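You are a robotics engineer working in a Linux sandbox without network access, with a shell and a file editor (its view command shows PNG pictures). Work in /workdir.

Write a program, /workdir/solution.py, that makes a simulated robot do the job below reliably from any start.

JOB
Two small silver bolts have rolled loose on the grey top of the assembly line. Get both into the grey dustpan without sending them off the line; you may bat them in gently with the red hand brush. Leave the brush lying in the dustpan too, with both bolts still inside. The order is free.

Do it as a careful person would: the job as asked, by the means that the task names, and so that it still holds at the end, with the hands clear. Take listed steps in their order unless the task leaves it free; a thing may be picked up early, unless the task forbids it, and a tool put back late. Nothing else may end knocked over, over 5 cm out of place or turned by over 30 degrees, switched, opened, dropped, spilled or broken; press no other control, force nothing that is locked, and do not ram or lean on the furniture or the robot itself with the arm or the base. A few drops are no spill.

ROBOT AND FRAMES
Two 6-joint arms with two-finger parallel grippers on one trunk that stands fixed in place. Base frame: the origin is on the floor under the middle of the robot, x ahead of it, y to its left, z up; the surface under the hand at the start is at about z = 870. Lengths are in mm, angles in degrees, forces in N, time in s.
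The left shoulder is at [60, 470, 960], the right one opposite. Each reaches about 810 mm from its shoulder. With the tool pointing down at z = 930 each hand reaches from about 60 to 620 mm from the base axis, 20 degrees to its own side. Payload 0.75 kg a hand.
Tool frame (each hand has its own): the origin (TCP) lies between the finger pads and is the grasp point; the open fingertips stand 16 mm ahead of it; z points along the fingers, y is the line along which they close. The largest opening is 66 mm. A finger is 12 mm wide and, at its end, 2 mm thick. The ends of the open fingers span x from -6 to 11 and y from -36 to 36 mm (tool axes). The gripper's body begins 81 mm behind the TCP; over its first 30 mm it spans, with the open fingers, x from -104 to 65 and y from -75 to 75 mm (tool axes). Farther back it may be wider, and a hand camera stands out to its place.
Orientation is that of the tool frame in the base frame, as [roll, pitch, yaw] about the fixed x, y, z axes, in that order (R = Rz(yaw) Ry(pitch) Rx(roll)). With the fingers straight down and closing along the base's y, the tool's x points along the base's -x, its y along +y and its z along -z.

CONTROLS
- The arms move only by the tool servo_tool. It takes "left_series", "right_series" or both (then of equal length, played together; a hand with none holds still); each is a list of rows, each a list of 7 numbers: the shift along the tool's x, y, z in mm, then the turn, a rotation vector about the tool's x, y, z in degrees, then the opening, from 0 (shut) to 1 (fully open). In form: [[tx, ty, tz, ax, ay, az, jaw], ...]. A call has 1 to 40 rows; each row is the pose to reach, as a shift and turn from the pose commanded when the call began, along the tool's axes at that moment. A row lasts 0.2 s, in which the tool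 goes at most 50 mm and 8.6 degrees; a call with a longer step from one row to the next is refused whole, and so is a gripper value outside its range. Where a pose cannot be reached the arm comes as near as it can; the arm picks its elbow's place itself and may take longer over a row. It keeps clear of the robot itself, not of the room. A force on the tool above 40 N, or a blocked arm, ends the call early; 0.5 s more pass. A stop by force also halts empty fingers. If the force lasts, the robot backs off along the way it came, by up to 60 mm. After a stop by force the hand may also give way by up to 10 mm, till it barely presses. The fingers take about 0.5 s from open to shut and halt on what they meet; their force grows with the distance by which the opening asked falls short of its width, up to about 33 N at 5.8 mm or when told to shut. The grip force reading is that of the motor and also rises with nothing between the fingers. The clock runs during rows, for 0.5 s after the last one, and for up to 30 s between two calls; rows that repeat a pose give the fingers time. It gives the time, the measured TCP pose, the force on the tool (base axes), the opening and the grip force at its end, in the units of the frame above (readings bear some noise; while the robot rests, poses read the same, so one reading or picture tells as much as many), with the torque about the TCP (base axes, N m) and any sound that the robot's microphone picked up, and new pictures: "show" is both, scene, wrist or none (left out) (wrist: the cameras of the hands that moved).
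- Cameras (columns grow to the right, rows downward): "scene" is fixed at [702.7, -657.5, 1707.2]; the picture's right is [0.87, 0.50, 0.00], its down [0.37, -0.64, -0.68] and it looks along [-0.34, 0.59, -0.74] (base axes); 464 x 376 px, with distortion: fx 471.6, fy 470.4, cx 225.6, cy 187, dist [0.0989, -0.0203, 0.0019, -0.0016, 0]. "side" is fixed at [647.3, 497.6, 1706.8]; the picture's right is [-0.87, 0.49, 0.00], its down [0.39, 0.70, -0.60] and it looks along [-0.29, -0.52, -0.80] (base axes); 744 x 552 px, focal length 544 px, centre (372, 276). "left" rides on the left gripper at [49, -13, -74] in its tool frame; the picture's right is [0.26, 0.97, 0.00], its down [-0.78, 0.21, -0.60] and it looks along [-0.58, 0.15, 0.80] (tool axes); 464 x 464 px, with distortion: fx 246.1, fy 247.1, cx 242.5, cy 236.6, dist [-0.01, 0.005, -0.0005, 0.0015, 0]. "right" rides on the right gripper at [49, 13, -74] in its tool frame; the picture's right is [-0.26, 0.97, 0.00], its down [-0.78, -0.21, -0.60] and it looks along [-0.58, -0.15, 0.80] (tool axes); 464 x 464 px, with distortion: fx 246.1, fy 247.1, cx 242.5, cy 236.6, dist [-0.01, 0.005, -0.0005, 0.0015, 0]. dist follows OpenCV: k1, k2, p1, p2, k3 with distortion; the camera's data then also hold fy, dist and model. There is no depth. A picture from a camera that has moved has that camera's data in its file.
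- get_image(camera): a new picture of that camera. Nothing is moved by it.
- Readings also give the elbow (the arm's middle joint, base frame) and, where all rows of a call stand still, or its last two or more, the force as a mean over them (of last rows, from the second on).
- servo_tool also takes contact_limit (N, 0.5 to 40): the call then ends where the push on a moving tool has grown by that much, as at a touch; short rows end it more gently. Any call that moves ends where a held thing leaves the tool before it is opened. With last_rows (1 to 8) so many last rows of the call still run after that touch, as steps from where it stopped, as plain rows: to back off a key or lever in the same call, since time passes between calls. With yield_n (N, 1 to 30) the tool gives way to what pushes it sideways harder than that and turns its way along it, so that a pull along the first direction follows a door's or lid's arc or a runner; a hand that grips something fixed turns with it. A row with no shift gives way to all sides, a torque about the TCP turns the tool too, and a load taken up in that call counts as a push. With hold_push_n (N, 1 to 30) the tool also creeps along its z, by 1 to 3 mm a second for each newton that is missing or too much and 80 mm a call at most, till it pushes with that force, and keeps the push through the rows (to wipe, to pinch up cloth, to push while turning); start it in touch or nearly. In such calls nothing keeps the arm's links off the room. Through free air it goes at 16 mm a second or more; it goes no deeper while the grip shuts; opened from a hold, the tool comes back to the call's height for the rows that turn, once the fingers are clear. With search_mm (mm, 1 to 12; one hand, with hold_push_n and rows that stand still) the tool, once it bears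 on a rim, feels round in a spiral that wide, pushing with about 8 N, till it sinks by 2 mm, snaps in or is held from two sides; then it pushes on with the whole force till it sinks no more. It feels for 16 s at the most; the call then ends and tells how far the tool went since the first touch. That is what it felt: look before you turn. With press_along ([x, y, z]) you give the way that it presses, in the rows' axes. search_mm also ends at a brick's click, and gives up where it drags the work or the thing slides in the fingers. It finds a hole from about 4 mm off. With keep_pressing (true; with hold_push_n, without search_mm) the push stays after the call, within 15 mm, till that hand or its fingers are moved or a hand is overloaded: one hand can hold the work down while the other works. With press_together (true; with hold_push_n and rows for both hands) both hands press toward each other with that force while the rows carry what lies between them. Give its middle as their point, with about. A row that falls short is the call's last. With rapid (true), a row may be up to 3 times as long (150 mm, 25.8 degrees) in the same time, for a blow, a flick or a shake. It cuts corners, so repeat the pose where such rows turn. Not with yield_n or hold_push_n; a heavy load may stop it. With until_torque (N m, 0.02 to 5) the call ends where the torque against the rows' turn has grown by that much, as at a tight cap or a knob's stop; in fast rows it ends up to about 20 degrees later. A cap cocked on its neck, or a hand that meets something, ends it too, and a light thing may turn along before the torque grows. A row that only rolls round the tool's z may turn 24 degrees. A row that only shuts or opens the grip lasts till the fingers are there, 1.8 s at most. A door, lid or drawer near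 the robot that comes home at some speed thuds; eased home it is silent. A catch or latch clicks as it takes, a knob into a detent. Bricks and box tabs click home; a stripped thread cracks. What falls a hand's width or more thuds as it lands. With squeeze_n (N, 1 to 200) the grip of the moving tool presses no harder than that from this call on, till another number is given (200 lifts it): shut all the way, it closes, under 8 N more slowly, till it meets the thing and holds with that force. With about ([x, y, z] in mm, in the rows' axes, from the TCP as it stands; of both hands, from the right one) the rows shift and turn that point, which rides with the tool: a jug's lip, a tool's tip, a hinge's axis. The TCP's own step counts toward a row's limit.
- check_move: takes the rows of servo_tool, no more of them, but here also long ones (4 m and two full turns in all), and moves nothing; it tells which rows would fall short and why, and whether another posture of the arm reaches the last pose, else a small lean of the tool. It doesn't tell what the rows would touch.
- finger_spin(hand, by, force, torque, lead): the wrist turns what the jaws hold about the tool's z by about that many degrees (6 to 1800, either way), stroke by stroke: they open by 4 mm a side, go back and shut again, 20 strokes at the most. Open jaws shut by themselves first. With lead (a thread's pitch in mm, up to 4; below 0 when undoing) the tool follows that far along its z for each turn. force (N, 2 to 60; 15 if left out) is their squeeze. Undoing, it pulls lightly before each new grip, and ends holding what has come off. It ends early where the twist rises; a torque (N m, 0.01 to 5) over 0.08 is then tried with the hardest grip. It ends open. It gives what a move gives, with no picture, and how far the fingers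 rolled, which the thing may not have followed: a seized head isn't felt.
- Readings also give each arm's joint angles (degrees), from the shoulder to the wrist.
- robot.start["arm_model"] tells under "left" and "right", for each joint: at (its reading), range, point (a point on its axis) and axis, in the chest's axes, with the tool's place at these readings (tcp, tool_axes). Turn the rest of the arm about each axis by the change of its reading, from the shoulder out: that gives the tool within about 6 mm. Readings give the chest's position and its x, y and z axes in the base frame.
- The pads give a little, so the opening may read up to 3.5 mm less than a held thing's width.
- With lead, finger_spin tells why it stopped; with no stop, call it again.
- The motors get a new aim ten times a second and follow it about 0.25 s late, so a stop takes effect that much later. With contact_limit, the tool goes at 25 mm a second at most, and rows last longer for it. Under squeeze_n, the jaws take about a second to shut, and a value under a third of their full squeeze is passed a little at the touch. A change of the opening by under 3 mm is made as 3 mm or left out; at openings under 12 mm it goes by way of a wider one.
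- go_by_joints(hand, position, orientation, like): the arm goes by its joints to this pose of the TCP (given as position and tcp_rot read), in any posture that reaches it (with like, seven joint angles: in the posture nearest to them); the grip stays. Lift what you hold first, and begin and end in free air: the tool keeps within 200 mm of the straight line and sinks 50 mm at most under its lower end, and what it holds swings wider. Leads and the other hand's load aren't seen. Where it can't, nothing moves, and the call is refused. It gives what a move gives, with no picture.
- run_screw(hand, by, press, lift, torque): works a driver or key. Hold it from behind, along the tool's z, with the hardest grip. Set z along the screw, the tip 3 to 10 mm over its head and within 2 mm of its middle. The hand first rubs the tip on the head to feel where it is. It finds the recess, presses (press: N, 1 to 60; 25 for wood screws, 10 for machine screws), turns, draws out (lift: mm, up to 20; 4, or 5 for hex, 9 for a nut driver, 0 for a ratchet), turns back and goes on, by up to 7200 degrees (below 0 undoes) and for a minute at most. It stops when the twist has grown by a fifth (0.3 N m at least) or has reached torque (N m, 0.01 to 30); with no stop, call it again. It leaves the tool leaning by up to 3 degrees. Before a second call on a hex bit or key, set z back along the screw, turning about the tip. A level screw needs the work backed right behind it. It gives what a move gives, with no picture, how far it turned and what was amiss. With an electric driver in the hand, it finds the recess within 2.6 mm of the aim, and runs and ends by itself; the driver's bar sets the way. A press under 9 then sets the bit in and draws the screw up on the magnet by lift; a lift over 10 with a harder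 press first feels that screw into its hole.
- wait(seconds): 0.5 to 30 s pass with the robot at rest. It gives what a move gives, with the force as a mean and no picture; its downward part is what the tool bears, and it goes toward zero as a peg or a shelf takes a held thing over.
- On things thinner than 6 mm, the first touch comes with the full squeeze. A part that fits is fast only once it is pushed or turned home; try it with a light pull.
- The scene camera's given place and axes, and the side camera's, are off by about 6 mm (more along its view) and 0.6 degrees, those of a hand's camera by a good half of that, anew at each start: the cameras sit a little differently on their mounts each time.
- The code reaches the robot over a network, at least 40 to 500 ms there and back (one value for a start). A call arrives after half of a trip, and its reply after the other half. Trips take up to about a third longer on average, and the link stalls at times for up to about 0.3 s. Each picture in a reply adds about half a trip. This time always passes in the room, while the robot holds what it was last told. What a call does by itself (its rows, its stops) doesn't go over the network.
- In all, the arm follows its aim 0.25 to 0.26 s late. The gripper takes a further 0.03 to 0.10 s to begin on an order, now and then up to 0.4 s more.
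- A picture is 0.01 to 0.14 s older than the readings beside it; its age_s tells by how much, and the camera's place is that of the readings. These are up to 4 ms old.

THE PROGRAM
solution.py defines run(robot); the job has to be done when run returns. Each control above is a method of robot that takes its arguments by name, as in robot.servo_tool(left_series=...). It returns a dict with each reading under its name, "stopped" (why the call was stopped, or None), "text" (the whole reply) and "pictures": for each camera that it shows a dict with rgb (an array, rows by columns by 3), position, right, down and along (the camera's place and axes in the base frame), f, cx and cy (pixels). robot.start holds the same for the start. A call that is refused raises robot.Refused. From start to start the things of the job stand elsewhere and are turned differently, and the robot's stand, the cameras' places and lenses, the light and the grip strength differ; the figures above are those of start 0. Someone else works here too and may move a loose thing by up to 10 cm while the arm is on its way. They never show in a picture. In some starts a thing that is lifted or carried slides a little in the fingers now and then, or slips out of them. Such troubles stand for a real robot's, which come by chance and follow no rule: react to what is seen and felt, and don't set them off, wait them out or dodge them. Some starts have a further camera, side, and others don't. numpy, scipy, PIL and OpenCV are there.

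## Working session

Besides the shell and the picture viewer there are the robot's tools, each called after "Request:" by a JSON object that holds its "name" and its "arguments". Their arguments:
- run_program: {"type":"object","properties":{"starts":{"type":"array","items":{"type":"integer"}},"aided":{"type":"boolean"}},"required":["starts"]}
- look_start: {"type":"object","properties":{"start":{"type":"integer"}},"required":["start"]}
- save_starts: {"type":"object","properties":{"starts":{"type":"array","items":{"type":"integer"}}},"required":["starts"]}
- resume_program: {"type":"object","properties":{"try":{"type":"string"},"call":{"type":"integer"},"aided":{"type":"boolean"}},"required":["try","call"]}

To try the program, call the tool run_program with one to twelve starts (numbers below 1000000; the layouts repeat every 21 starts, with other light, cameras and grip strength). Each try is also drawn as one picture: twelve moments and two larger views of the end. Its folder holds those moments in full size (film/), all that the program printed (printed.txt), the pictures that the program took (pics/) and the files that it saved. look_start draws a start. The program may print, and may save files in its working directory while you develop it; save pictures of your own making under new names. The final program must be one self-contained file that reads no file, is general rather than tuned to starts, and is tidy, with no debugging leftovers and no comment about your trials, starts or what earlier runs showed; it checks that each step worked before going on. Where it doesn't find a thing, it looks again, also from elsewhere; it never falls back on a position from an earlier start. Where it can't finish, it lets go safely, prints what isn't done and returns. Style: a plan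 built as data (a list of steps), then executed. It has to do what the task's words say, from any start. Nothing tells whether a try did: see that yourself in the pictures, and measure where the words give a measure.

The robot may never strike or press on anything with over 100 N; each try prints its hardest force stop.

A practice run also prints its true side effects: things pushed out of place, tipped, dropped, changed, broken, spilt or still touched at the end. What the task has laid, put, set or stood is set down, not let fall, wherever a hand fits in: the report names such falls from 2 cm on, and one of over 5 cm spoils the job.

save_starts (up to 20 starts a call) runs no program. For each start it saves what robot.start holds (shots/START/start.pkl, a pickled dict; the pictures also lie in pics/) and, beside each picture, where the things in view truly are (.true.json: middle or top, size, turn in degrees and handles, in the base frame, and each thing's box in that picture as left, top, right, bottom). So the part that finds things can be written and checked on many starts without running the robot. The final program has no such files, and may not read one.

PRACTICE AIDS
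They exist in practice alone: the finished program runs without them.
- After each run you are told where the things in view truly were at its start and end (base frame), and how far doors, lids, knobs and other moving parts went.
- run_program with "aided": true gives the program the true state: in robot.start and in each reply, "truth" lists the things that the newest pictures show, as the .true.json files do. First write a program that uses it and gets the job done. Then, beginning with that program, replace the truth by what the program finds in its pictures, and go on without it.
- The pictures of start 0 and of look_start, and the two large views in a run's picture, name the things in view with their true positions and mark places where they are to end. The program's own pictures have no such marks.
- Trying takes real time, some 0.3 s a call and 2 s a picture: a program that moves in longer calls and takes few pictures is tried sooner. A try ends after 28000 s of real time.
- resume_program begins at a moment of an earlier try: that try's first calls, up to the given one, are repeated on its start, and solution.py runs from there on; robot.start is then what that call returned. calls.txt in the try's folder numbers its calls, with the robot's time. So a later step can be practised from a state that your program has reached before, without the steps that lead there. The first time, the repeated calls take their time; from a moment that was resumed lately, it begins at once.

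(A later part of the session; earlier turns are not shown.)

```bash
cd /workdir && ls && cat build.sh && wc -l src/*
```

```text
build.sh
dev.txt
fit0.py
fit1.py
lib.py
mont.py
obs0.pkl
obs1.pkl
pics
runs
shots
solution.py
src
start0
summ.py
t1.py
t10.py
t11.py
t12.py
t13.py
t14.py
t15.py
t16.py
t17.py
t18.py
t19.py
t2.py
t20.py
t21.py
t22.py
t23.py
t24.py
t25.py
t26.py
t27.py
t3.py
t4.py
t5.py
t6.py
t7.py
t8.py
t9.py
util.py
v
views0.pkl
#!/bin/bash
cd /workdir; cat src/[a-n]_*.py > solution.py
[ "$1" = dev ] && cat src/z_dev.py >> solution.py
python3 -c "exec(open('solution.py').read())" && wc -l solution.py
  100 src/a_geom.py
   79 src/b_shapes.py
  117 src/c_view.py
  128 src/d_pan.py
   98 src/e_things.py
  176 src/f_arm.py
  126 src/g_scene.py
  144 src/h_plans.py
  359 src/i_job.py
   24 src/x1.py
   27 src/x2.py
   48 src/xbase.py
   63 src/z_dev.py
 1489 total
```

```bash
cd /workdir && cat src/a_geom.py src/b_shapes.py src/c_view.py src/d_pan.py
```

```text
"""Put the two loose bolts, then the hand brush, into the dustpan.

Each arm first measures its own joint offsets by looking at the dustpan. The
left hand picks the bolts up and sets them on the pan's floor; the right hand
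lays the brush beside them. Lengths are in mm, angles in degrees, and poses are
4 x 4 matrices in the base frame.
"""
import copy
import functools
import itertools
from collections import namedtuple

import cv2
import numpy as np
from scipy import ndimage
from scipy.optimize import least_squares, minimize
from scipy.spatial.transform import Rotation

TOP = 870.0     # height of the line's top
OPEN = 66.0     # widest opening of a gripper


class Setback(Exception):
    """A step did not work; it may be tried again after a new look."""


# ---------------------------------------------------------------- geometry

def shift(x=0.0, y=0.0, z=0.0):
    pose = np.eye(4)
    pose[:3, 3] = x, y, z
    return pose


def turn(axis, angle):
    i, j = {"x": (1, 2), "y": (2, 0), "z": (0, 1)}[axis]
    c, s = np.cos(np.radians(angle)), np.sin(np.radians(angle))
    pose = np.eye(4)
    pose[i, i], pose[i, j], pose[j, i], pose[j, j] = c, -s, s, c
    return pose


def nudge(change):
    """The pose made of a shift and a rotation vector."""
    pose = shift(*change[:3])
    pose[:3, :3] = cv2.Rodrigues(np.radians(np.asarray(change[3:], float)))[0]
    return pose


def change_of(pose):
    """The shift and the rotation vector of a pose."""
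    return np.r_[pose[:3, 3], Rotation.from_matrix(pose[:3, :3]).as_rotvec(degrees=True)]


def invert(pose):
    result = np.eye(4)
    result[:3, :3] = pose[:3, :3].T
    result[:3, 3] = -pose[:3, 3] @ pose[:3, :3]
    return result


def carry(pose, points):
    return np.asarray(points, float) @ pose[:3, :3].T + pose[:3, 3]


def on_top(x, y, yaw):
    return shift(x, y, TOP) @ turn("z", yaw)


def yaw_of(pose):
    return np.degrees(np.arctan2(pose[1, 0], pose[0, 0]))


def apart(first, second):
    """The level distance between two poses."""
    return np.linalg.norm(first[:2, 3] - second[:2, 3])


def wrap(angle, period=360.0):
    return (angle + period / 2) % period - period / 2


def hand_turn(heading, lean=0.0, roll=0.0):
    """Fingers down, closing across the heading, their tips leaning toward it."""
    return turn("z", heading) @ turn("x", roll) @ turn("y", 180.0 - lean)


def box(xs, ys, zs):
    return np.array(list(itertools.product(xs, ys, zs)), float)


def ring(x, y_radius, z_radius, z, corners=10):
    angle = np.arange(corners) * 2 * np.pi / corners
    return np.c_[np.full(corners, x), y_radius * np.cos(angle), z + z_radius * np.sin(angle)]


def loft(*sections):
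    """The convex parts between cross-sections that follow one another."""
    return [np.vstack(pair) for pair in zip(sections, sections[1:])]



# ------------------------------------------------------------------ shapes
# A shape is a list of convex parts, each given by its corners.

# The dustpan's frame: origin under the middle of its floor, x toward the lip.
PAN_BACK, PAN_LIP, PAN_FRONT, PAN_SIDE = -84.0, 84.0, 129.7, 120.3
PAN_FLOOR, PAN_RIM = 3.0, 49.5
PAN_WALL_X, PAN_WALL_Z = (PAN_BACK, -32.0, 118.0), (PAN_RIM, PAN_RIM, 4.5)
PAN_BASE = box((PAN_BACK, PAN_FRONT), (-PAN_SIDE, PAN_SIDE), (PAN_FLOOR,))
PAN_WALLS = (
    loft(ring(PAN_BACK, 12, 12, 43), ring(-150, 12, 12, 48), ring(-213, 11, 11, 53))
    + [box((PAN_BACK - 2, PAN_BACK + 1), (-PAN_SIDE, PAN_SIDE), (0, PAN_RIM)),
       box((PAN_BACK, PAN_BACK + 15), (-PAN_SIDE, PAN_SIDE), (PAN_RIM - 3, PAN_RIM))]
    + [part for side in (-1, 1) for part in loft(*(
        box((x,), (side * 118, side * 122), (0, np.interp(x, PAN_WALL_X, PAN_WALL_Z)))
        for x in (PAN_BACK, -32, -2, 28, 58, 88, 118, PAN_FRONT)))])


def pan_edges():
    """Points along the dustpan's edges, the edges' directions, and which edges bound the dark lip."""
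    lines = [((PAN_FRONT, -PAN_SIDE, 1), (PAN_FRONT, PAN_SIDE, 1)),
             ((PAN_LIP, 117, 5), (PAN_LIP, -117, 5)),
             ((PAN_BACK, -PAN_SIDE, PAN_FLOOR), (PAN_BACK, PAN_SIDE, PAN_FLOOR))]
    for y in (-PAN_SIDE, PAN_SIDE):
        rim = [(x, y, z) for x, z in zip(PAN_WALL_X, PAN_WALL_Z)]
        foot = (PAN_BACK, y, PAN_FLOOR)
        lines += [(rim[0], rim[1]), (rim[1], rim[2]), (rim[0], (PAN_BACK, y / 6, PAN_RIM)),
                  (foot, rim[0]), (foot, (PAN_LIP, y, PAN_FLOOR))]
    points, directions, on_lip = [], [], []
    for index, (start, end) in enumerate(np.array(lines, float)):
        length = np.linalg.norm(end - start)
        count = int(length / 13)
        points += [start + (end - start) * (k + 0.5) / count for k in range(count)]
        directions += [(end - start) / length] * count
        on_lip += [index < 2] * count
    return np.array(points), np.array(directions), np.array(on_lip)


PAN_EDGE_POINTS, PAN_EDGE_DIRECTIONS, PAN_EDGE_ON_LIP = pan_edges()

# The brush's frame: origin under its middle, x toward the head, bristles down.
BRUSH_HEAD = loft(*(box((x,), (-y, y), (51, 61)) for x, y in ((-17, 17), (25, 17), (67, 17), (109, 17), (142, 12))))
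BRUSH_HANDLE = loft(*(ring(x, radius, radius, 61.7 - x / 21) for x, radius in
                      ((5, 12), (-30, 12), (-65, 11.5), (-100, 11), (-132, 11), (-142, 4))))
BRUSH_RED = BRUSH_HEAD + BRUSH_HANDLE
BRISTLES = loft(*(box((x,), (-18, 18), (0, 50)) for x in (-10, 39, 88, 138)))
BRUSH_PARTS = BRUSH_RED + BRISTLES
BRUSH_AXIS = 58.0       # height of the line through head and handle
BRUSH_RESTS = [shift(z=height) @ turn("x", roll) @ shift(z=-BRUSH_AXIS)     # upright, on a side, on its back
               for roll, height in ((0, BRUSH_AXIS), (90, 18), (-90, 18), (180, 15))]

# A bolt's frame: origin under its middle, x along it.
BOLT_PARTS = [box((-16, 16), (-6, 6), (0, 12))]

# The hand, in the tool's frame.
FINGERTIP = box((-1.3, 7.7), (0,), (16,))
PALM = box((-35, 35), (-75, 75), (-111, -81))


def finger_parts(opening):
    half = opening / 2
    return [np.vstack([box((-1.3, 7.7), (side * half, side * (half + 2.6)), (16,)),
                       box((-23, 22), (side * (half + 4.5), side * (half + 34)), (-55,))])
            for side in (-1, 1)]


def body_parts(sign):
    """Palm, finger rail, wrist, the bracket on the palm and the camera; the sign is the camera's side."""
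    return [PALM, box((-25, 25), (-67, 67), (-81, -55)), box((-35, 35), (-35, 35), (-235, -111)),
            box((-104, -35), (-25, 25), (-125, -70)), box((40, 66), (2 * sign, 28 * sign), (-95, -68))]


def dots(parts, step=7.0):
    """Points spread over the parts' edges and diagonals."""
    points = np.vstack([np.linspace(a, b, int(np.linalg.norm(b - a) / step) + 2)
                        for part in parts for a, b in itertools.combinations(part, 2)])
    corners = np.vstack(parts)
    return np.vstack([corners, points[np.unique(np.round(points / step), axis=0, return_index=True)[1]]])

# ---------------------------------------------------------------- pictures

class View:
    """A picture, its colour channels and the pose of its camera."""

    def __init__(self, picture):
        self.pose = shift(*picture["position"])
        axes = np.column_stack([picture[name] for name in ("right", "down", "along")])
        self.pose[:3, :3] = Rotation.from_matrix(axes).as_matrix()
        self.focal = np.array([picture["f"], picture.get("fy", picture["f"])])
        self.centre = np.array([picture["cx"], picture["cy"]]) - 0.5
        self.lens = np.asarray(picture.get("dist", np.zeros(5)), float)
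        colour = np.log(cv2.GaussianBlur(picture["rgb"].astype(np.float32), (0, 0), 0.7) + 10)
        self.grey = colour.mean(2)
        self.green = colour[..., 1] - (colour[..., 0] + colour[..., 2]) / 2
        self.red = colour[..., 0] - colour[..., 1]
        self.red -= np.median(self.red)
        self.clear = np.ones(self.grey.shape, bool)     # not hidden by the fingers
        self.pivot = self.pose[:3, 3]                   # the point that the pose errs about
        self.doubt = np.array([2.0, 0.1, 0.1])          # likely error in height and in tilt

    def project(self, points):
        """Pixels of the points, and whether each lies in front of the camera."""
        local = (points - self.pose[:3, 3]) @ self.pose[:3, :3]
        x, y = (local[:, :2] / np.maximum(local[:, 2:], 5.0)).T
        k1, k2, p1, p2, k3 = self.lens
        r = np.minimum(x * x + y * y, 2.0)
        gain = 1 + r * (k1 + r * (k2 + r * k3))
        bound = np.clip([x, y], -1.5, 1.5)
        skew = 2 * (p2 * bound[0] + p1 * bound[1])
        flat = np.stack([x * gain + bound[0] * skew + p2 * r, y * gain + bound[1] * skew + p1 * r], 1)
        return flat * self.focal + self.centre, local[:, 2] > 12

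    def ground(self, pixels, height=0.0):
        """Where the pixels' rays come down to that height over the top."""
        matrix = np.array([[self.focal[0], 0, self.centre[0]], [0, self.focal[1], self.centre[1]], [0, 0, 1]])
        flat = cv2.undistortPoints(np.asarray(pixels, float).reshape(-1, 1, 2), matrix, self.lens)[:, 0]
        rays = np.c_[flat, np.ones(len(flat))] @ self.pose[:3, :3].T
        eye = self.pose[:3, 3]
        return eye + rays * (TOP + height - eye[2]) / np.minimum(rays[:, 2:], -1e-3)

    def sample(self, image, points):
        """The image's values at the points, and whether each point shows."""
        pixels, ahead = self.project(points.reshape(-1, 3))
        where = pixels[:, ::-1].T
        values = ndimage.map_coordinates(image.astype(np.float32), where, order=1, mode="nearest")
        shows = ahead & (ndimage.map_coordinates(self.clear.astype(np.uint8), where, order=0) > 0)
        return values.reshape(points.shape[:-1]), shows.reshape(points.shape[:-1])

    def steep(self, points):
        """Whether the camera looks down on each point, rather than along the top."""
        rays = self.pose[:3, 3] - points
        return rays[..., 2] > 0.42 * np.linalg.norm(rays, axis=-1)

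    def scale(self, point):
        """Pixels to a millimetre at the point."""
        return self.focal[0] / max((point - self.pose[:3, 3]) @ self.pose[:3, 2], 20.0)

    def outlines(self, parts, pose):
        pixels, ahead = self.project(carry(pose, np.vstack(parts)))
        ends = np.cumsum([len(part) for part in parts])
        return [cv2.convexHull(pixels[end - len(part):end].astype(np.float32))[:, 0]
                for part, end in zip(parts, ends) if ahead[end - len(part):end].mean() > 0.7]

    def silhouette(self, parts, pose, grow=0):
        mask = np.zeros(self.grey.shape, np.uint8)
        for outline in self.outlines(parts, pose):
            cv2.fillConvexPoly(mask, np.round(outline * 16).astype(np.int32), 1, shift=4)
        return cv2.dilate(mask, np.ones((2 * grow + 1,) * 2, np.uint8)) > 0

    def cover(self, evidence, parts, pose):
        """The sum of the evidence under a shape's silhouette, in fractions of pixels."""
        outlines = self.outlines(parts, pose)
        if not outlines:
            return 0.0
        corners = np.vstack(outlines)
        low = np.clip(np.floor(corners.min(0)), 0, evidence.shape[::-1]).astype(int)
        high = np.clip(np.ceil(corners.max(0)) + 1, 0, evidence.shape[::-1]).astype(int)
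        width, height = high - low
        if min(width, height) < 1:
            return 0.0
        fine = int(np.clip(300 / np.sqrt(width * height), 1, 8))
        mask = np.zeros((height * fine, width * fine), np.uint8)
        for outline in outlines:
            corners = ((outline - low + 0.5) * fine - 0.5) * 16
            cv2.fillConvexPoly(mask, np.round(corners).astype(np.int32), 255, shift=4)
        mask = cv2.resize(mask, (width, height), interpolation=cv2.INTER_AREA)
        return float((evidence[low[1]:high[1], low[0]:high[0]] * mask).sum()) / 255

    def without(self, parts, pose):
        """This view, blind where a shape stands in the way."""
        view = copy.copy(self)
        view.clear = self.clear & ~self.silhouette(parts, pose, 6)
        return view

    def erring(self, error):
        """How the world seems to move if the camera's height and tilt are off by the error."""
        return shift(*self.pivot) @ nudge([0, 0, error[0], error[1], error[2], 0]) @ shift(*-self.pivot)


def climb(score, steps, rounds=2):
    """The values near zero at which the score is greatest, and that score."""
    steps = np.asarray(steps, float)
    best = np.zeros(len(steps))
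    for size in 0.5 ** np.arange(rounds):
        result = minimize(lambda x: -score(x * steps), best, method="Nelder-Mead", options=dict(
            initial_simplex=np.vstack([best, best + size * np.eye(len(steps))]), xatol=0.03, fatol=np.inf))
        best = result.x
    return best * steps, -result.fun


def top_grid(step):
    """Points over the part of the top that the arms can work on."""
    x, y = np.meshgrid(np.arange(150, 1000, step), np.arange(-750, 750, step), indexing="ij")
    return np.stack([x, y, np.full(x.shape, TOP)], -1).astype(float)


# ------------------------------------------------------ finding the dustpan

Sighting = namedtuple("Sighting", "pose score points pixels normals")


def lip_guesses(view, count=4):
    """Poses of the pan at which its dark lip would lie between two light strips."""
    step = 5.0
    grid = top_grid(step)
    grey, shows = view.sample(view.grey, grid)
    shows = shows.astype(np.float32)
    x, y = np.meshgrid(*[np.arange(-32, 33) * step] * 2, indexing="ij")

    def mean_over(kernel, share):
        kernel = kernel.astype(np.float32) / kernel.sum()
        weight = cv2.filter2D(shows, -1, kernel, borderType=cv2.BORDER_CONSTANT)
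        total = cv2.filter2D(grey * shows, -1, kernel, borderType=cv2.BORDER_CONSTANT)
        return np.where(weight > share, total / np.maximum(weight, share), np.nan)

    yaws = np.arange(0, 180, 7.5)
    scores = []
    for yaw in np.radians(yaws):
        u, v = x * np.cos(yaw) + y * np.sin(yaw), y * np.cos(yaw) - x * np.sin(yaw)
        contrasts = []
        for middle in (-72, 0, 72):
            band = abs(v - middle) < 36
            lip = mean_over(band & (abs(u) < 14), 0.5)
            sides = [mean_over(band & (abs(u - offset) < 12), 0.3) for offset in (-44, 44)]
            contrasts.append(np.minimum(np.minimum(*sides) - lip, 0.6))
        lip = mean_over((abs(v) < 108) & (abs(u) < 14), 0.3)
        ends = [mean_over((abs(v - end) < 14) & (abs(u) < 20), 0.3) - lip for end in (-142, 142)]
        scores.append(np.nan_to_num(contrasts, nan=0.1).sum(0)
                      + 0.7 * np.nan_to_num(np.minimum(ends, 0.5), nan=0.2).sum(0))
    scores = np.array(scores)
    best = scores.max(0)
    guesses = []
    for _ in range(count):
        cell = np.unravel_index(best.argmax(), best.shape)
        if best[cell] < 0.9:
            break
        yaw = yaws[scores[:, cell[0], cell[1]].argmax()]
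        guesses += [on_top(*grid[cell][:2], yaw + flip) @ shift(-(PAN_LIP + PAN_FRONT) / 2) for flip in (0, 180)]
        best[np.linalg.norm(grid - grid[cell], axis=-1) < 70] = 0
    return guesses


def pan_edges_in_sight(eye):
    """Which edge points the pan's own walls leave in sight from the eye (pan's frame)."""
    points, rays = PAN_EDGE_POINTS, eye - PAN_EDGE_POINTS
    hidden = np.zeros(len(points), bool)
    for axis, wall in ((0, PAN_BACK), (1, -PAN_SIDE), (1, PAN_SIDE)):
        share = (wall - points[:, axis]) / np.where(abs(rays[:, axis]) < 1e-6, 1e-6, rays[:, axis])
        x, y, z = (points + share[:, None] * rays).T
        hidden |= ((share > 1e-3) & (share < 1) & (x > PAN_BACK - 1) & (abs(y) < PAN_SIDE + 1)
                   & (z < np.interp(x, PAN_WALL_X, PAN_WALL_Z, right=0) - 1))
    return ~hidden


def match_pan_edges(view, channels, pose, radius):
    """For the pan's edge points in sight, the nearest strong edges of the picture."""
    chosen = pan_edges_in_sight(carry(invert(pose), view.pose[:3, 3]))
    chosen &= view.sample(view.grey, carry(pose, PAN_EDGE_POINTS))[1]
    points = PAN_EDGE_POINTS[chosen]
    pixels = view.project(carry(pose, points))[0]
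    along = view.project(carry(pose, points + 5 * PAN_EDGE_DIRECTIONS[chosen]))[0] - pixels
    normals = along[:, ::-1] * (-1, 1) / np.maximum(np.linalg.norm(along, axis=1, keepdims=True), 1e-6)
    offsets = np.arange(-radius - 1, radius + 1.1, 0.5)
    probes = (pixels[:, None, None] + normals[:, None, None] * offsets[:, None, None]
              + along[:, None, None] * np.linspace(-1.2, 1.2, 5)[:, None])
    where = [probes[..., 1], probes[..., 0]]
    slopes = [np.gradient(ndimage.map_coordinates(channel, where, order=1, mode="nearest").mean(2), axis=1)
              for channel in channels]
    strength = np.where(PAN_EDGE_ON_LIP[chosen, None], np.maximum(slopes[0] - 0.01, 0), np.hypot(*slopes))
    strength *= ndimage.map_coordinates(view.clear.astype(np.uint8), where, order=0).min(2)
    strength = np.minimum(strength, 0.03 + 0.1 * strength)
    best = (strength * np.exp(-0.5 * (offsets / radius) ** 2)).argmax(1)
    found = strength[np.arange(len(points)), best] > 0.008
    return points, pixels + normals * offsets[best, None], normals, found


def edge_errors(view, pose, points, pixels, normals):
    return ((view.project(carry(pose, points))[0] - pixels) * normals).sum(1)


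def fit_pan(view, guess):
    """Fit the pan's edges, allowing for an error in the camera's height and tilt."""
    channels = view.grey, 4 * cv2.GaussianBlur(view.green, (0, 0), 1.0)
    scale = min(view.scale(guess[:3, 3]), 1.0)
    spread = np.r_[40, 40, 12, view.doubt]

    def flat(x):
        return guess @ shift(x[0], x[1]) @ turn("z", x[2])

    def seen(x):
        return view.erring(x[3:]) @ flat(x)

    x = np.zeros(6)
    for radius in np.maximum(np.array([20, 13, 8, 5, 3, 2]) * scale, 2):
        *matches, found = match_pan_edges(view, channels, seen(x), radius)
        if found.sum() < 20:
            return Sighting(guess, 0.0, *matches)
        matches = [values[found] for values in matches]
        x = least_squares(lambda x: np.r_[edge_errors(view, seen(x), *matches) / (radius / 4 + 0.3), x / spread],
                          x, loss="cauchy", max_nfev=6).x
    *matches, found = match_pan_edges(view, channels, seen(x), 4)
    good = found & (abs(edge_errors(view, seen(x), *matches)) < 1.5)
    return Sighting(flat(x), good.sum() / (len(good) + 15), *(values[good] for values in matches))


def best_pan(view, guesses):
    """The best sighting of the dustpan that the guesses lead to, or None."""
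    sightings = []
    for guess in guesses:
        sightings.append(fit_pan(view, guess))
        if sightings[-1].score > 0.78:
            break
    good = [sighting for sighting in sightings if sighting.score > 0.66]
    return max(good, key=lambda sighting: sighting.score, default=None)


def find_pan_near(view, expected):
    changes = (0, 0, 0), (20, 0, 4), (-20, 0, -4), (0, 20, -4), (0, -20, 4)
    return best_pan(view, [expected @ shift(x, y) @ turn("z", yaw) for x, y, yaw in changes])


def find_pan(view, expected=None):
    return (expected is not None and find_pan_near(view, expected)) or best_pan(view, lip_guesses(view))
```

```bash
cd /workdir && cat src/e_things.py src/f_arm.py
```

```text
# ------------------------------------------ finding the brush and the bolts

def red_evidence(view):
    return np.clip(4 * (view.red - 0.35), -1, 1) * view.clear


def brush_match(view, pose):
    """The share of the brush's silhouette and of the red near it that the two have in common."""
    red, shape = red_evidence(view) > 0, view.silhouette(BRUSH_RED, pose) & view.clear
    near = view.silhouette(BRUSH_RED, pose, int(25 * view.scale(pose[:3, 3])))
    return (red & shape).sum() / (((red & near) | shape).sum() + 50)


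def brush_share(view, pose):
    """How much of the brush's length the picture shows."""
    return view.sample(view.grey, carry(pose, [(x, 0, BRUSH_AXIS) for x in range(-140, 141, 10)]))[1].mean()


def fit_brush(view, guess, steps, frame=None, rounds=2):
    """Move the brush till it covers the most red; give that cover and the pose.

    The steps are those of a shift and a turn in the frame, and zero for what is to stay.
    """
    evidence, steps = red_evidence(view), np.array(steps, float)
    if frame is None:
        frame = shift(*carry(guess, (0, 0, BRUSH_AXIS))) @ turn("z", yaw_of(guess))
    local = invert(frame) @ guess

    def pose_at(x):
        change = np.zeros(6)
        change[steps > 0] = x
        return frame @ nudge(change) @ local

    x, score = climb(lambda x: view.cover(evidence, BRUSH_RED, pose_at(x)), steps[steps > 0], rounds)
    return score, pose_at(x)


def find_brush(view):
    """The pose of the brush in a picture, or None."""
    grid = top_grid(5.0) + (0, 0, 40)
    red, shows = view.sample(red_evidence(view), grid)
    red = (red > 0) & shows & view.steep(grid)
    labels, count = ndimage.label(ndimage.binary_dilation(red, iterations=4))
    sizes = ndimage.sum(red, labels, range(count + 1))
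    if sizes.max() < 80:
        return None
    middle, yaw, _ = outline_of(grid[red & (labels == sizes.argmax())])
    pixel = view.project(middle[None])[0]
    fits = []
    for rest, flip in itertools.product(BRUSH_RESTS, (0, 180)):
        x, y, _ = view.ground(pixel, carry(rest, (0, 0, BRUSH_AXIS))[2])[0]
        fits.append(fit_brush(view, on_top(x, y, yaw + flip) @ rest, (30, 8, 0, 0, 0, 4)))
    fits.sort(key=lambda fit: -fit[0])
    score, pose = fits[0]
    if brush_match(view, pose) < 0.87:
        slanted = [fit_brush(view, guess, (8, 8, 12, 15, 8, 3)) for _, guess in fits[:3]]
        pose = max(slanted + [(1.08 * score, pose)], key=lambda fit: fit[0])[1]
    return pose if brush_match(view, pose) > 0.7 else None


def outline_of(points, smear=(0.0, 0.0)):
    """Middle, direction, width and length of a level patch that a slanting view has smeared by that vector."""
    spread = np.cov(points[:, :2].T)
    along = np.linalg.eigh(spread - np.outer(smear, smear) / 12)[1][:, 1]
    return points.mean(0), np.degrees(np.arctan2(along[1], along[0])), np.sqrt(12 * np.linalg.eigvalsh(spread))


def find_bolts(view, hidden, allowed):
    """Bolts show as short bars of sharp contrast with quiet ground round them.

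    Hidden is the part of the picture that other things cover; allowed tells where a bolt may lie.
    """
    step = 1.5
    grid = top_grid(step) + (0, 0, 5)
    grey, shows = view.sample(view.grey, grid)
    shows &= (view.sample(hidden, grid)[0] < 0.01) & view.steep(grid) & allowed(grid)
    shows = ndimage.binary_erosion(shows, iterations=2)
    if not shows.any():
        return []
    slope = np.hypot(*np.gradient(cv2.GaussianBlur(grey, (0, 0), 0.6), step))
    sharp = shows & (slope > max(0.025, 5 * np.median(slope[shows])))
    labels = ndimage.label(ndimage.binary_closing(sharp, iterations=2))[0]
    bolts = []
    for index, window in enumerate(ndimage.find_objects(labels), 1):
        window = tuple(slice(max(part.start - 3, 0), part.stop + 3) for part in window)
        patch = ndimage.binary_fill_holes(labels[window] == index)
        if not 350 < patch.sum() * step ** 2 < 1600:
            continue
        ray = grid[window][patch].mean(0) - view.pose[:3, 3]
        smear = (13 + 0.02 * np.linalg.norm(ray)) * ray[:2] / ray[2]
        middle, yaw, (width, length) = outline_of(grid[window][patch], smear)
        border = ndimage.binary_dilation(patch, iterations=2) & ~patch
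        if (26 < length < 62 and width > 11 and shows[window][border].mean() > 0.7
                and np.percentile(slope[window][patch], 90) > 0.058):
            bolts.append(on_top(*middle[:2], yaw))
    return bolts


# ---------------------------------------------------------------- the arms

UPPER_ARM, FOREARM, HAND, CRANK = 305.85, 300.0, 200.0, 11.23
JOINTS_LOW = np.array([-120, -60, 27.3, -100, 12, -168])
JOINTS_HIGH = np.array([120, 68, 160, 100, 122, 168])


class Arm:
    """An arm with its measured offsets. It moves evenly in its joints, ahead of their friction."""

    def __init__(self, robot, side):
        self.robot, self.side, self.reading = robot, side, robot.start
        self.sign = 1 if side == "right" else -1
        self.mirror = np.array([self.sign, 1, 1, self.sign, 1, self.sign])
        self.shoulder = np.add(robot.start["arm_model"][side]["point"][1], robot.start["chest position"])
        self.offsets = np.zeros(6)          # true minus read joint angles
        self.camera_error = np.eye(4)       # of the camera, in the tool's frame
        self.mount = np.zeros(3)            # where the camera sees the fingers
        self.calibrated = False
        self.lags = np.array([[0.15, 2.4, 0.7, 0.25, 0.25, 0.25],           # of falling joint angles
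                              [-0.15, 0.35, 0.1, -0.25, -0.25, -0.25]])     # of rising ones
        self.command = self.joints
        self.opening = OPEN
        self.load = None                    # points on the held thing, in the tool's frame

    @property
    def joints(self):
        return np.delete(self.reading[self.side + "_joint angles"], 2) * self.mirror

    @property
    def width(self):
        return self.reading[self.side + "_grip_width"]

    @property
    def pose(self):
        return self.pose_at(self.joints)

    def forward(self, joints):
        waist, shoulder, elbow, twist, wrist, roll = joints
        return (shift(*self.shoulder) @ turn("z", waist) @ turn("y", shoulder + CRANK) @ shift(z=UPPER_ARM)
                @ turn("y", elbow - CRANK) @ shift(z=FOREARM)
                @ turn("z", twist) @ turn("y", wrist) @ turn("z", roll) @ shift(z=HAND))

    def pose_at(self, joints):
        """Where the fingers truly are at these readings."""
        return self.forward(joints + self.offsets) @ self.camera_error @ shift(*self.mount)

    def joints_for(self, poses):
        """The readings at which the fingers truly take the pose, or each of several."""
        poses = poses @ invert(shift(z=HAND) @ self.camera_error @ shift(*self.mount))
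        x, y, z = (poses[..., :3, 3] - self.shoulder).T
        cosine = (x * x + y * y + z * z - UPPER_ARM ** 2 - FOREARM ** 2) / (2 * UPPER_ARM * FOREARM)
        waist, bend = np.arctan2(y, x), np.arccos(np.clip(cosine, -1, 1))
        slope = np.arctan2(np.hypot(x, y), z) - np.arctan2(FOREARM * np.sin(bend), UPPER_ARM + FOREARM * np.cos(bend))
        forearm = Rotation.from_euler("ZY", np.stack([waist, slope + bend], -1))
        rest = forearm.inv().as_matrix() @ poses[..., :3, :3]
        angles = [waist, slope, bend, np.arctan2(rest[..., 1, 2], rest[..., 0, 2]),
                  np.arccos(np.clip(rest[..., 2, 2], -1, 1)), np.arctan2(rest[..., 2, 1], -rest[..., 2, 0])]
        return np.degrees(np.stack(angles, -1)) + (0, -CRANK, CRANK, 0, 0, 0) - self.offsets

    def reaches(self, poses):
        joints = self.joints_for(poses)
        return ((joints > JOINTS_LOW) & (joints < JOINTS_HIGH)).all(-1)

    def bearing(self, point):
        return np.degrees(np.arctan2(point[1] - self.shoulder[1], point[0] - self.shoulder[0]))

    def raised(self, pose, height):
        """The pose lifted by that height, and drawn toward the shoulder as far as the reach demands."""
        inward = -turn("z", self.bearing(pose[:3, 3] - HAND * pose[:3, 2]))[:3, 0]
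        poses = np.array([shift(*(inward * draw + (0, 0, height))) @ pose for draw in range(0, 200, 2)])
        return poses[(self.joints_for(poses)[:, 2] > JOINTS_LOW[2]).argmax()]

    def call(self, control, **arguments):
        try:
            self.reading = getattr(self.robot, control)(**arguments)
        except self.robot.Refused as refusal:
            raise Setback(f"the {self.side} arm refused a move: {refusal}")
        if self.reading["stopped"]:
            raise Setback(f"the {self.side} arm stopped: {self.reading['stopped']}")

    def align(self):
        """Command the present place outright, so that the commanded pose is known exactly."""
        self.command = np.clip(self.joints - self.lags.mean(0), JOINTS_LOW, JOINTS_HIGH)
        pose = self.forward(self.command)
        self.call("go_by_joints", hand=self.side, position=pose[:3, 3].tolist(),
                  orientation=Rotation.from_matrix(pose[:3, :3]).as_euler("xyz", degrees=True).tolist(),
                  like=np.insert(self.command * self.mirror, 2, 0).tolist())

    def play(self, commands):
        back = invert(self.forward(self.command))
        rows = [change_of(back @ self.forward(joints)).tolist() + [self.opening / OPEN] for joints in commands]
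        try:
            self.call("servo_tool", **{self.side + "_series": rows})
        except Setback:
            self.command = self.joints - self.lags.mean(0)
            raise
        self.command = commands[-1]

    def move(self, goal, pace=1.0, touching=False):
        """Go to the pose; in free air, learn how far each joint lags."""
        start, target = self.joints, np.clip(self.joints_for(goal), JOINTS_LOW - 2, JOINTS_HIGH + 2)
        way = target - start
        moving, rising = abs(way) > 0.12, (way > 0).astype(int)
        lags = self.lags[rising, range(6)]
        poses = [self.forward(start + share * way) for share in np.linspace(0, 1, 7)]
        steps = np.array([change_of(invert(a) @ b) for a, b in zip(poses, poses[1:])]).reshape(-1, 2, 3)
        count = (6 * np.linalg.norm(steps, axis=2).max(0) / (19, 3.8)).max() / pace
        legs = int(count // 36) + 1
        rows = np.arange(1, int(count / legs) + 4)
        eased = (1 - np.cos(np.pi * rows / rows[-1])) / 2
        for leg in range(legs):
            commands = start - lags + np.outer((leg + eased) / legs, way)
            commands[0] = (commands[0] + self.command) / 2
            commands = np.where(moving, commands, self.command)
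            self.play(np.vstack([commands, commands[-1]]))
        surprise = np.where(moving, self.joints - self.command - lags, 0)
        if abs(surprise).max() > 4:
            raise Setback(f"the {self.side} arm did not arrive")
        if not touching:
            self.lags[rising, range(6)] += 0.6 * surprise

    def settle(self, goal, tolerance, pace=1.0):
        """Go to the pose, and correct what the friction leaves over."""
        for _ in range(3):
            self.move(goal, pace)
            if np.linalg.norm((self.pose - goal)[:3, 3]) < tolerance:
                break

    def grip(self, opening):
        self.opening = opening
        self.play([self.command] * 2)

    def look(self):
        view = View(self.robot.get_image(camera=self.side)["pictures"][self.side])
        return self.place_view(view, self.joints, invert(self.forward(self.joints)) @ view.pose)

    def place_view(self, view, joints, camera):
        """Give a view its true pose, from the readings and the camera's nominal place on the tool."""
        fingers = self.pose_at(joints)
        view.joints, view.camera = joints, camera
        view.pose = fingers @ shift(*-self.mount) @ camera
        view.pivot = fingers[:3, 3]
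        view.doubt = np.array([3.0, 0.4, 0.4] if self.calibrated else [8.0, 4.0, 4.0])
        view.clear = ~view.silhouette(finger_parts(self.width) + [PALM], fingers, 5 if self.calibrated else 18)
        return view

    def measure_mount(self, views):
        """Find the fingers as the shape that stays dark in all views; the last was taken just now."""
        view, fingers, pose = views[-1], finger_parts(self.width), self.pose
        grey = np.max([other.grey for other in views], 0)
        near = view.silhouette([box((-10, 15), (-45, 45), (-5, 20))], pose, 30)
        levels = [np.median(grey[near & part]) for part in (view.silhouette(fingers, pose), view.clear)]
        evidence = np.clip(4 * (np.log(np.exp(levels).mean()) - grey), -1, 1) * near
        self.mount += climb(lambda x: view.cover(evidence, fingers, pose @ shift(*x)), [3, 3, 3])[0]

    def measure_offsets(self, records, pan):
        """Fit the offsets to (view, sighting) records of one pan; give its pose and each record's misfit."""
        spread = np.r_[1.2, 1, 1, 3.5, 2.5, 3.5, 4, 4, 4, 0.4, 0.4, 0.4]
        scatter = np.array([2, 2, 2, 0.2, 0.2, 0.2])

        def pan_at(x):
            return pan @ shift(x[12], x[13]) @ turn("z", x[14])

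        def errors(x):
            terms = [(x[:12] + np.r_[np.zeros(6), self.mount, 0, 0, 0]) / spread, np.arcsinh(x[12:15] / (10, 10, 1.5))]
            for (view, sighting), own in zip(records, x[15:].reshape(-1, 6)):
                view.pose = self.forward(view.joints + x[:6]) @ nudge(x[6:12] + own) @ view.camera
                terms += [own / scatter, edge_errors(view, pan_at(x), *sighting[2:]) / 1.5]
            return np.concatenate(terms)

        x = least_squares(errors, np.zeros(15 + 6 * len(records)), max_nfev=15).x
        self.offsets, self.camera_error = x[:6], nudge(x[6:12])
        return pan_at(x), np.linalg.norm(x[15:].reshape(-1, 6) / scatter, axis=1)
```

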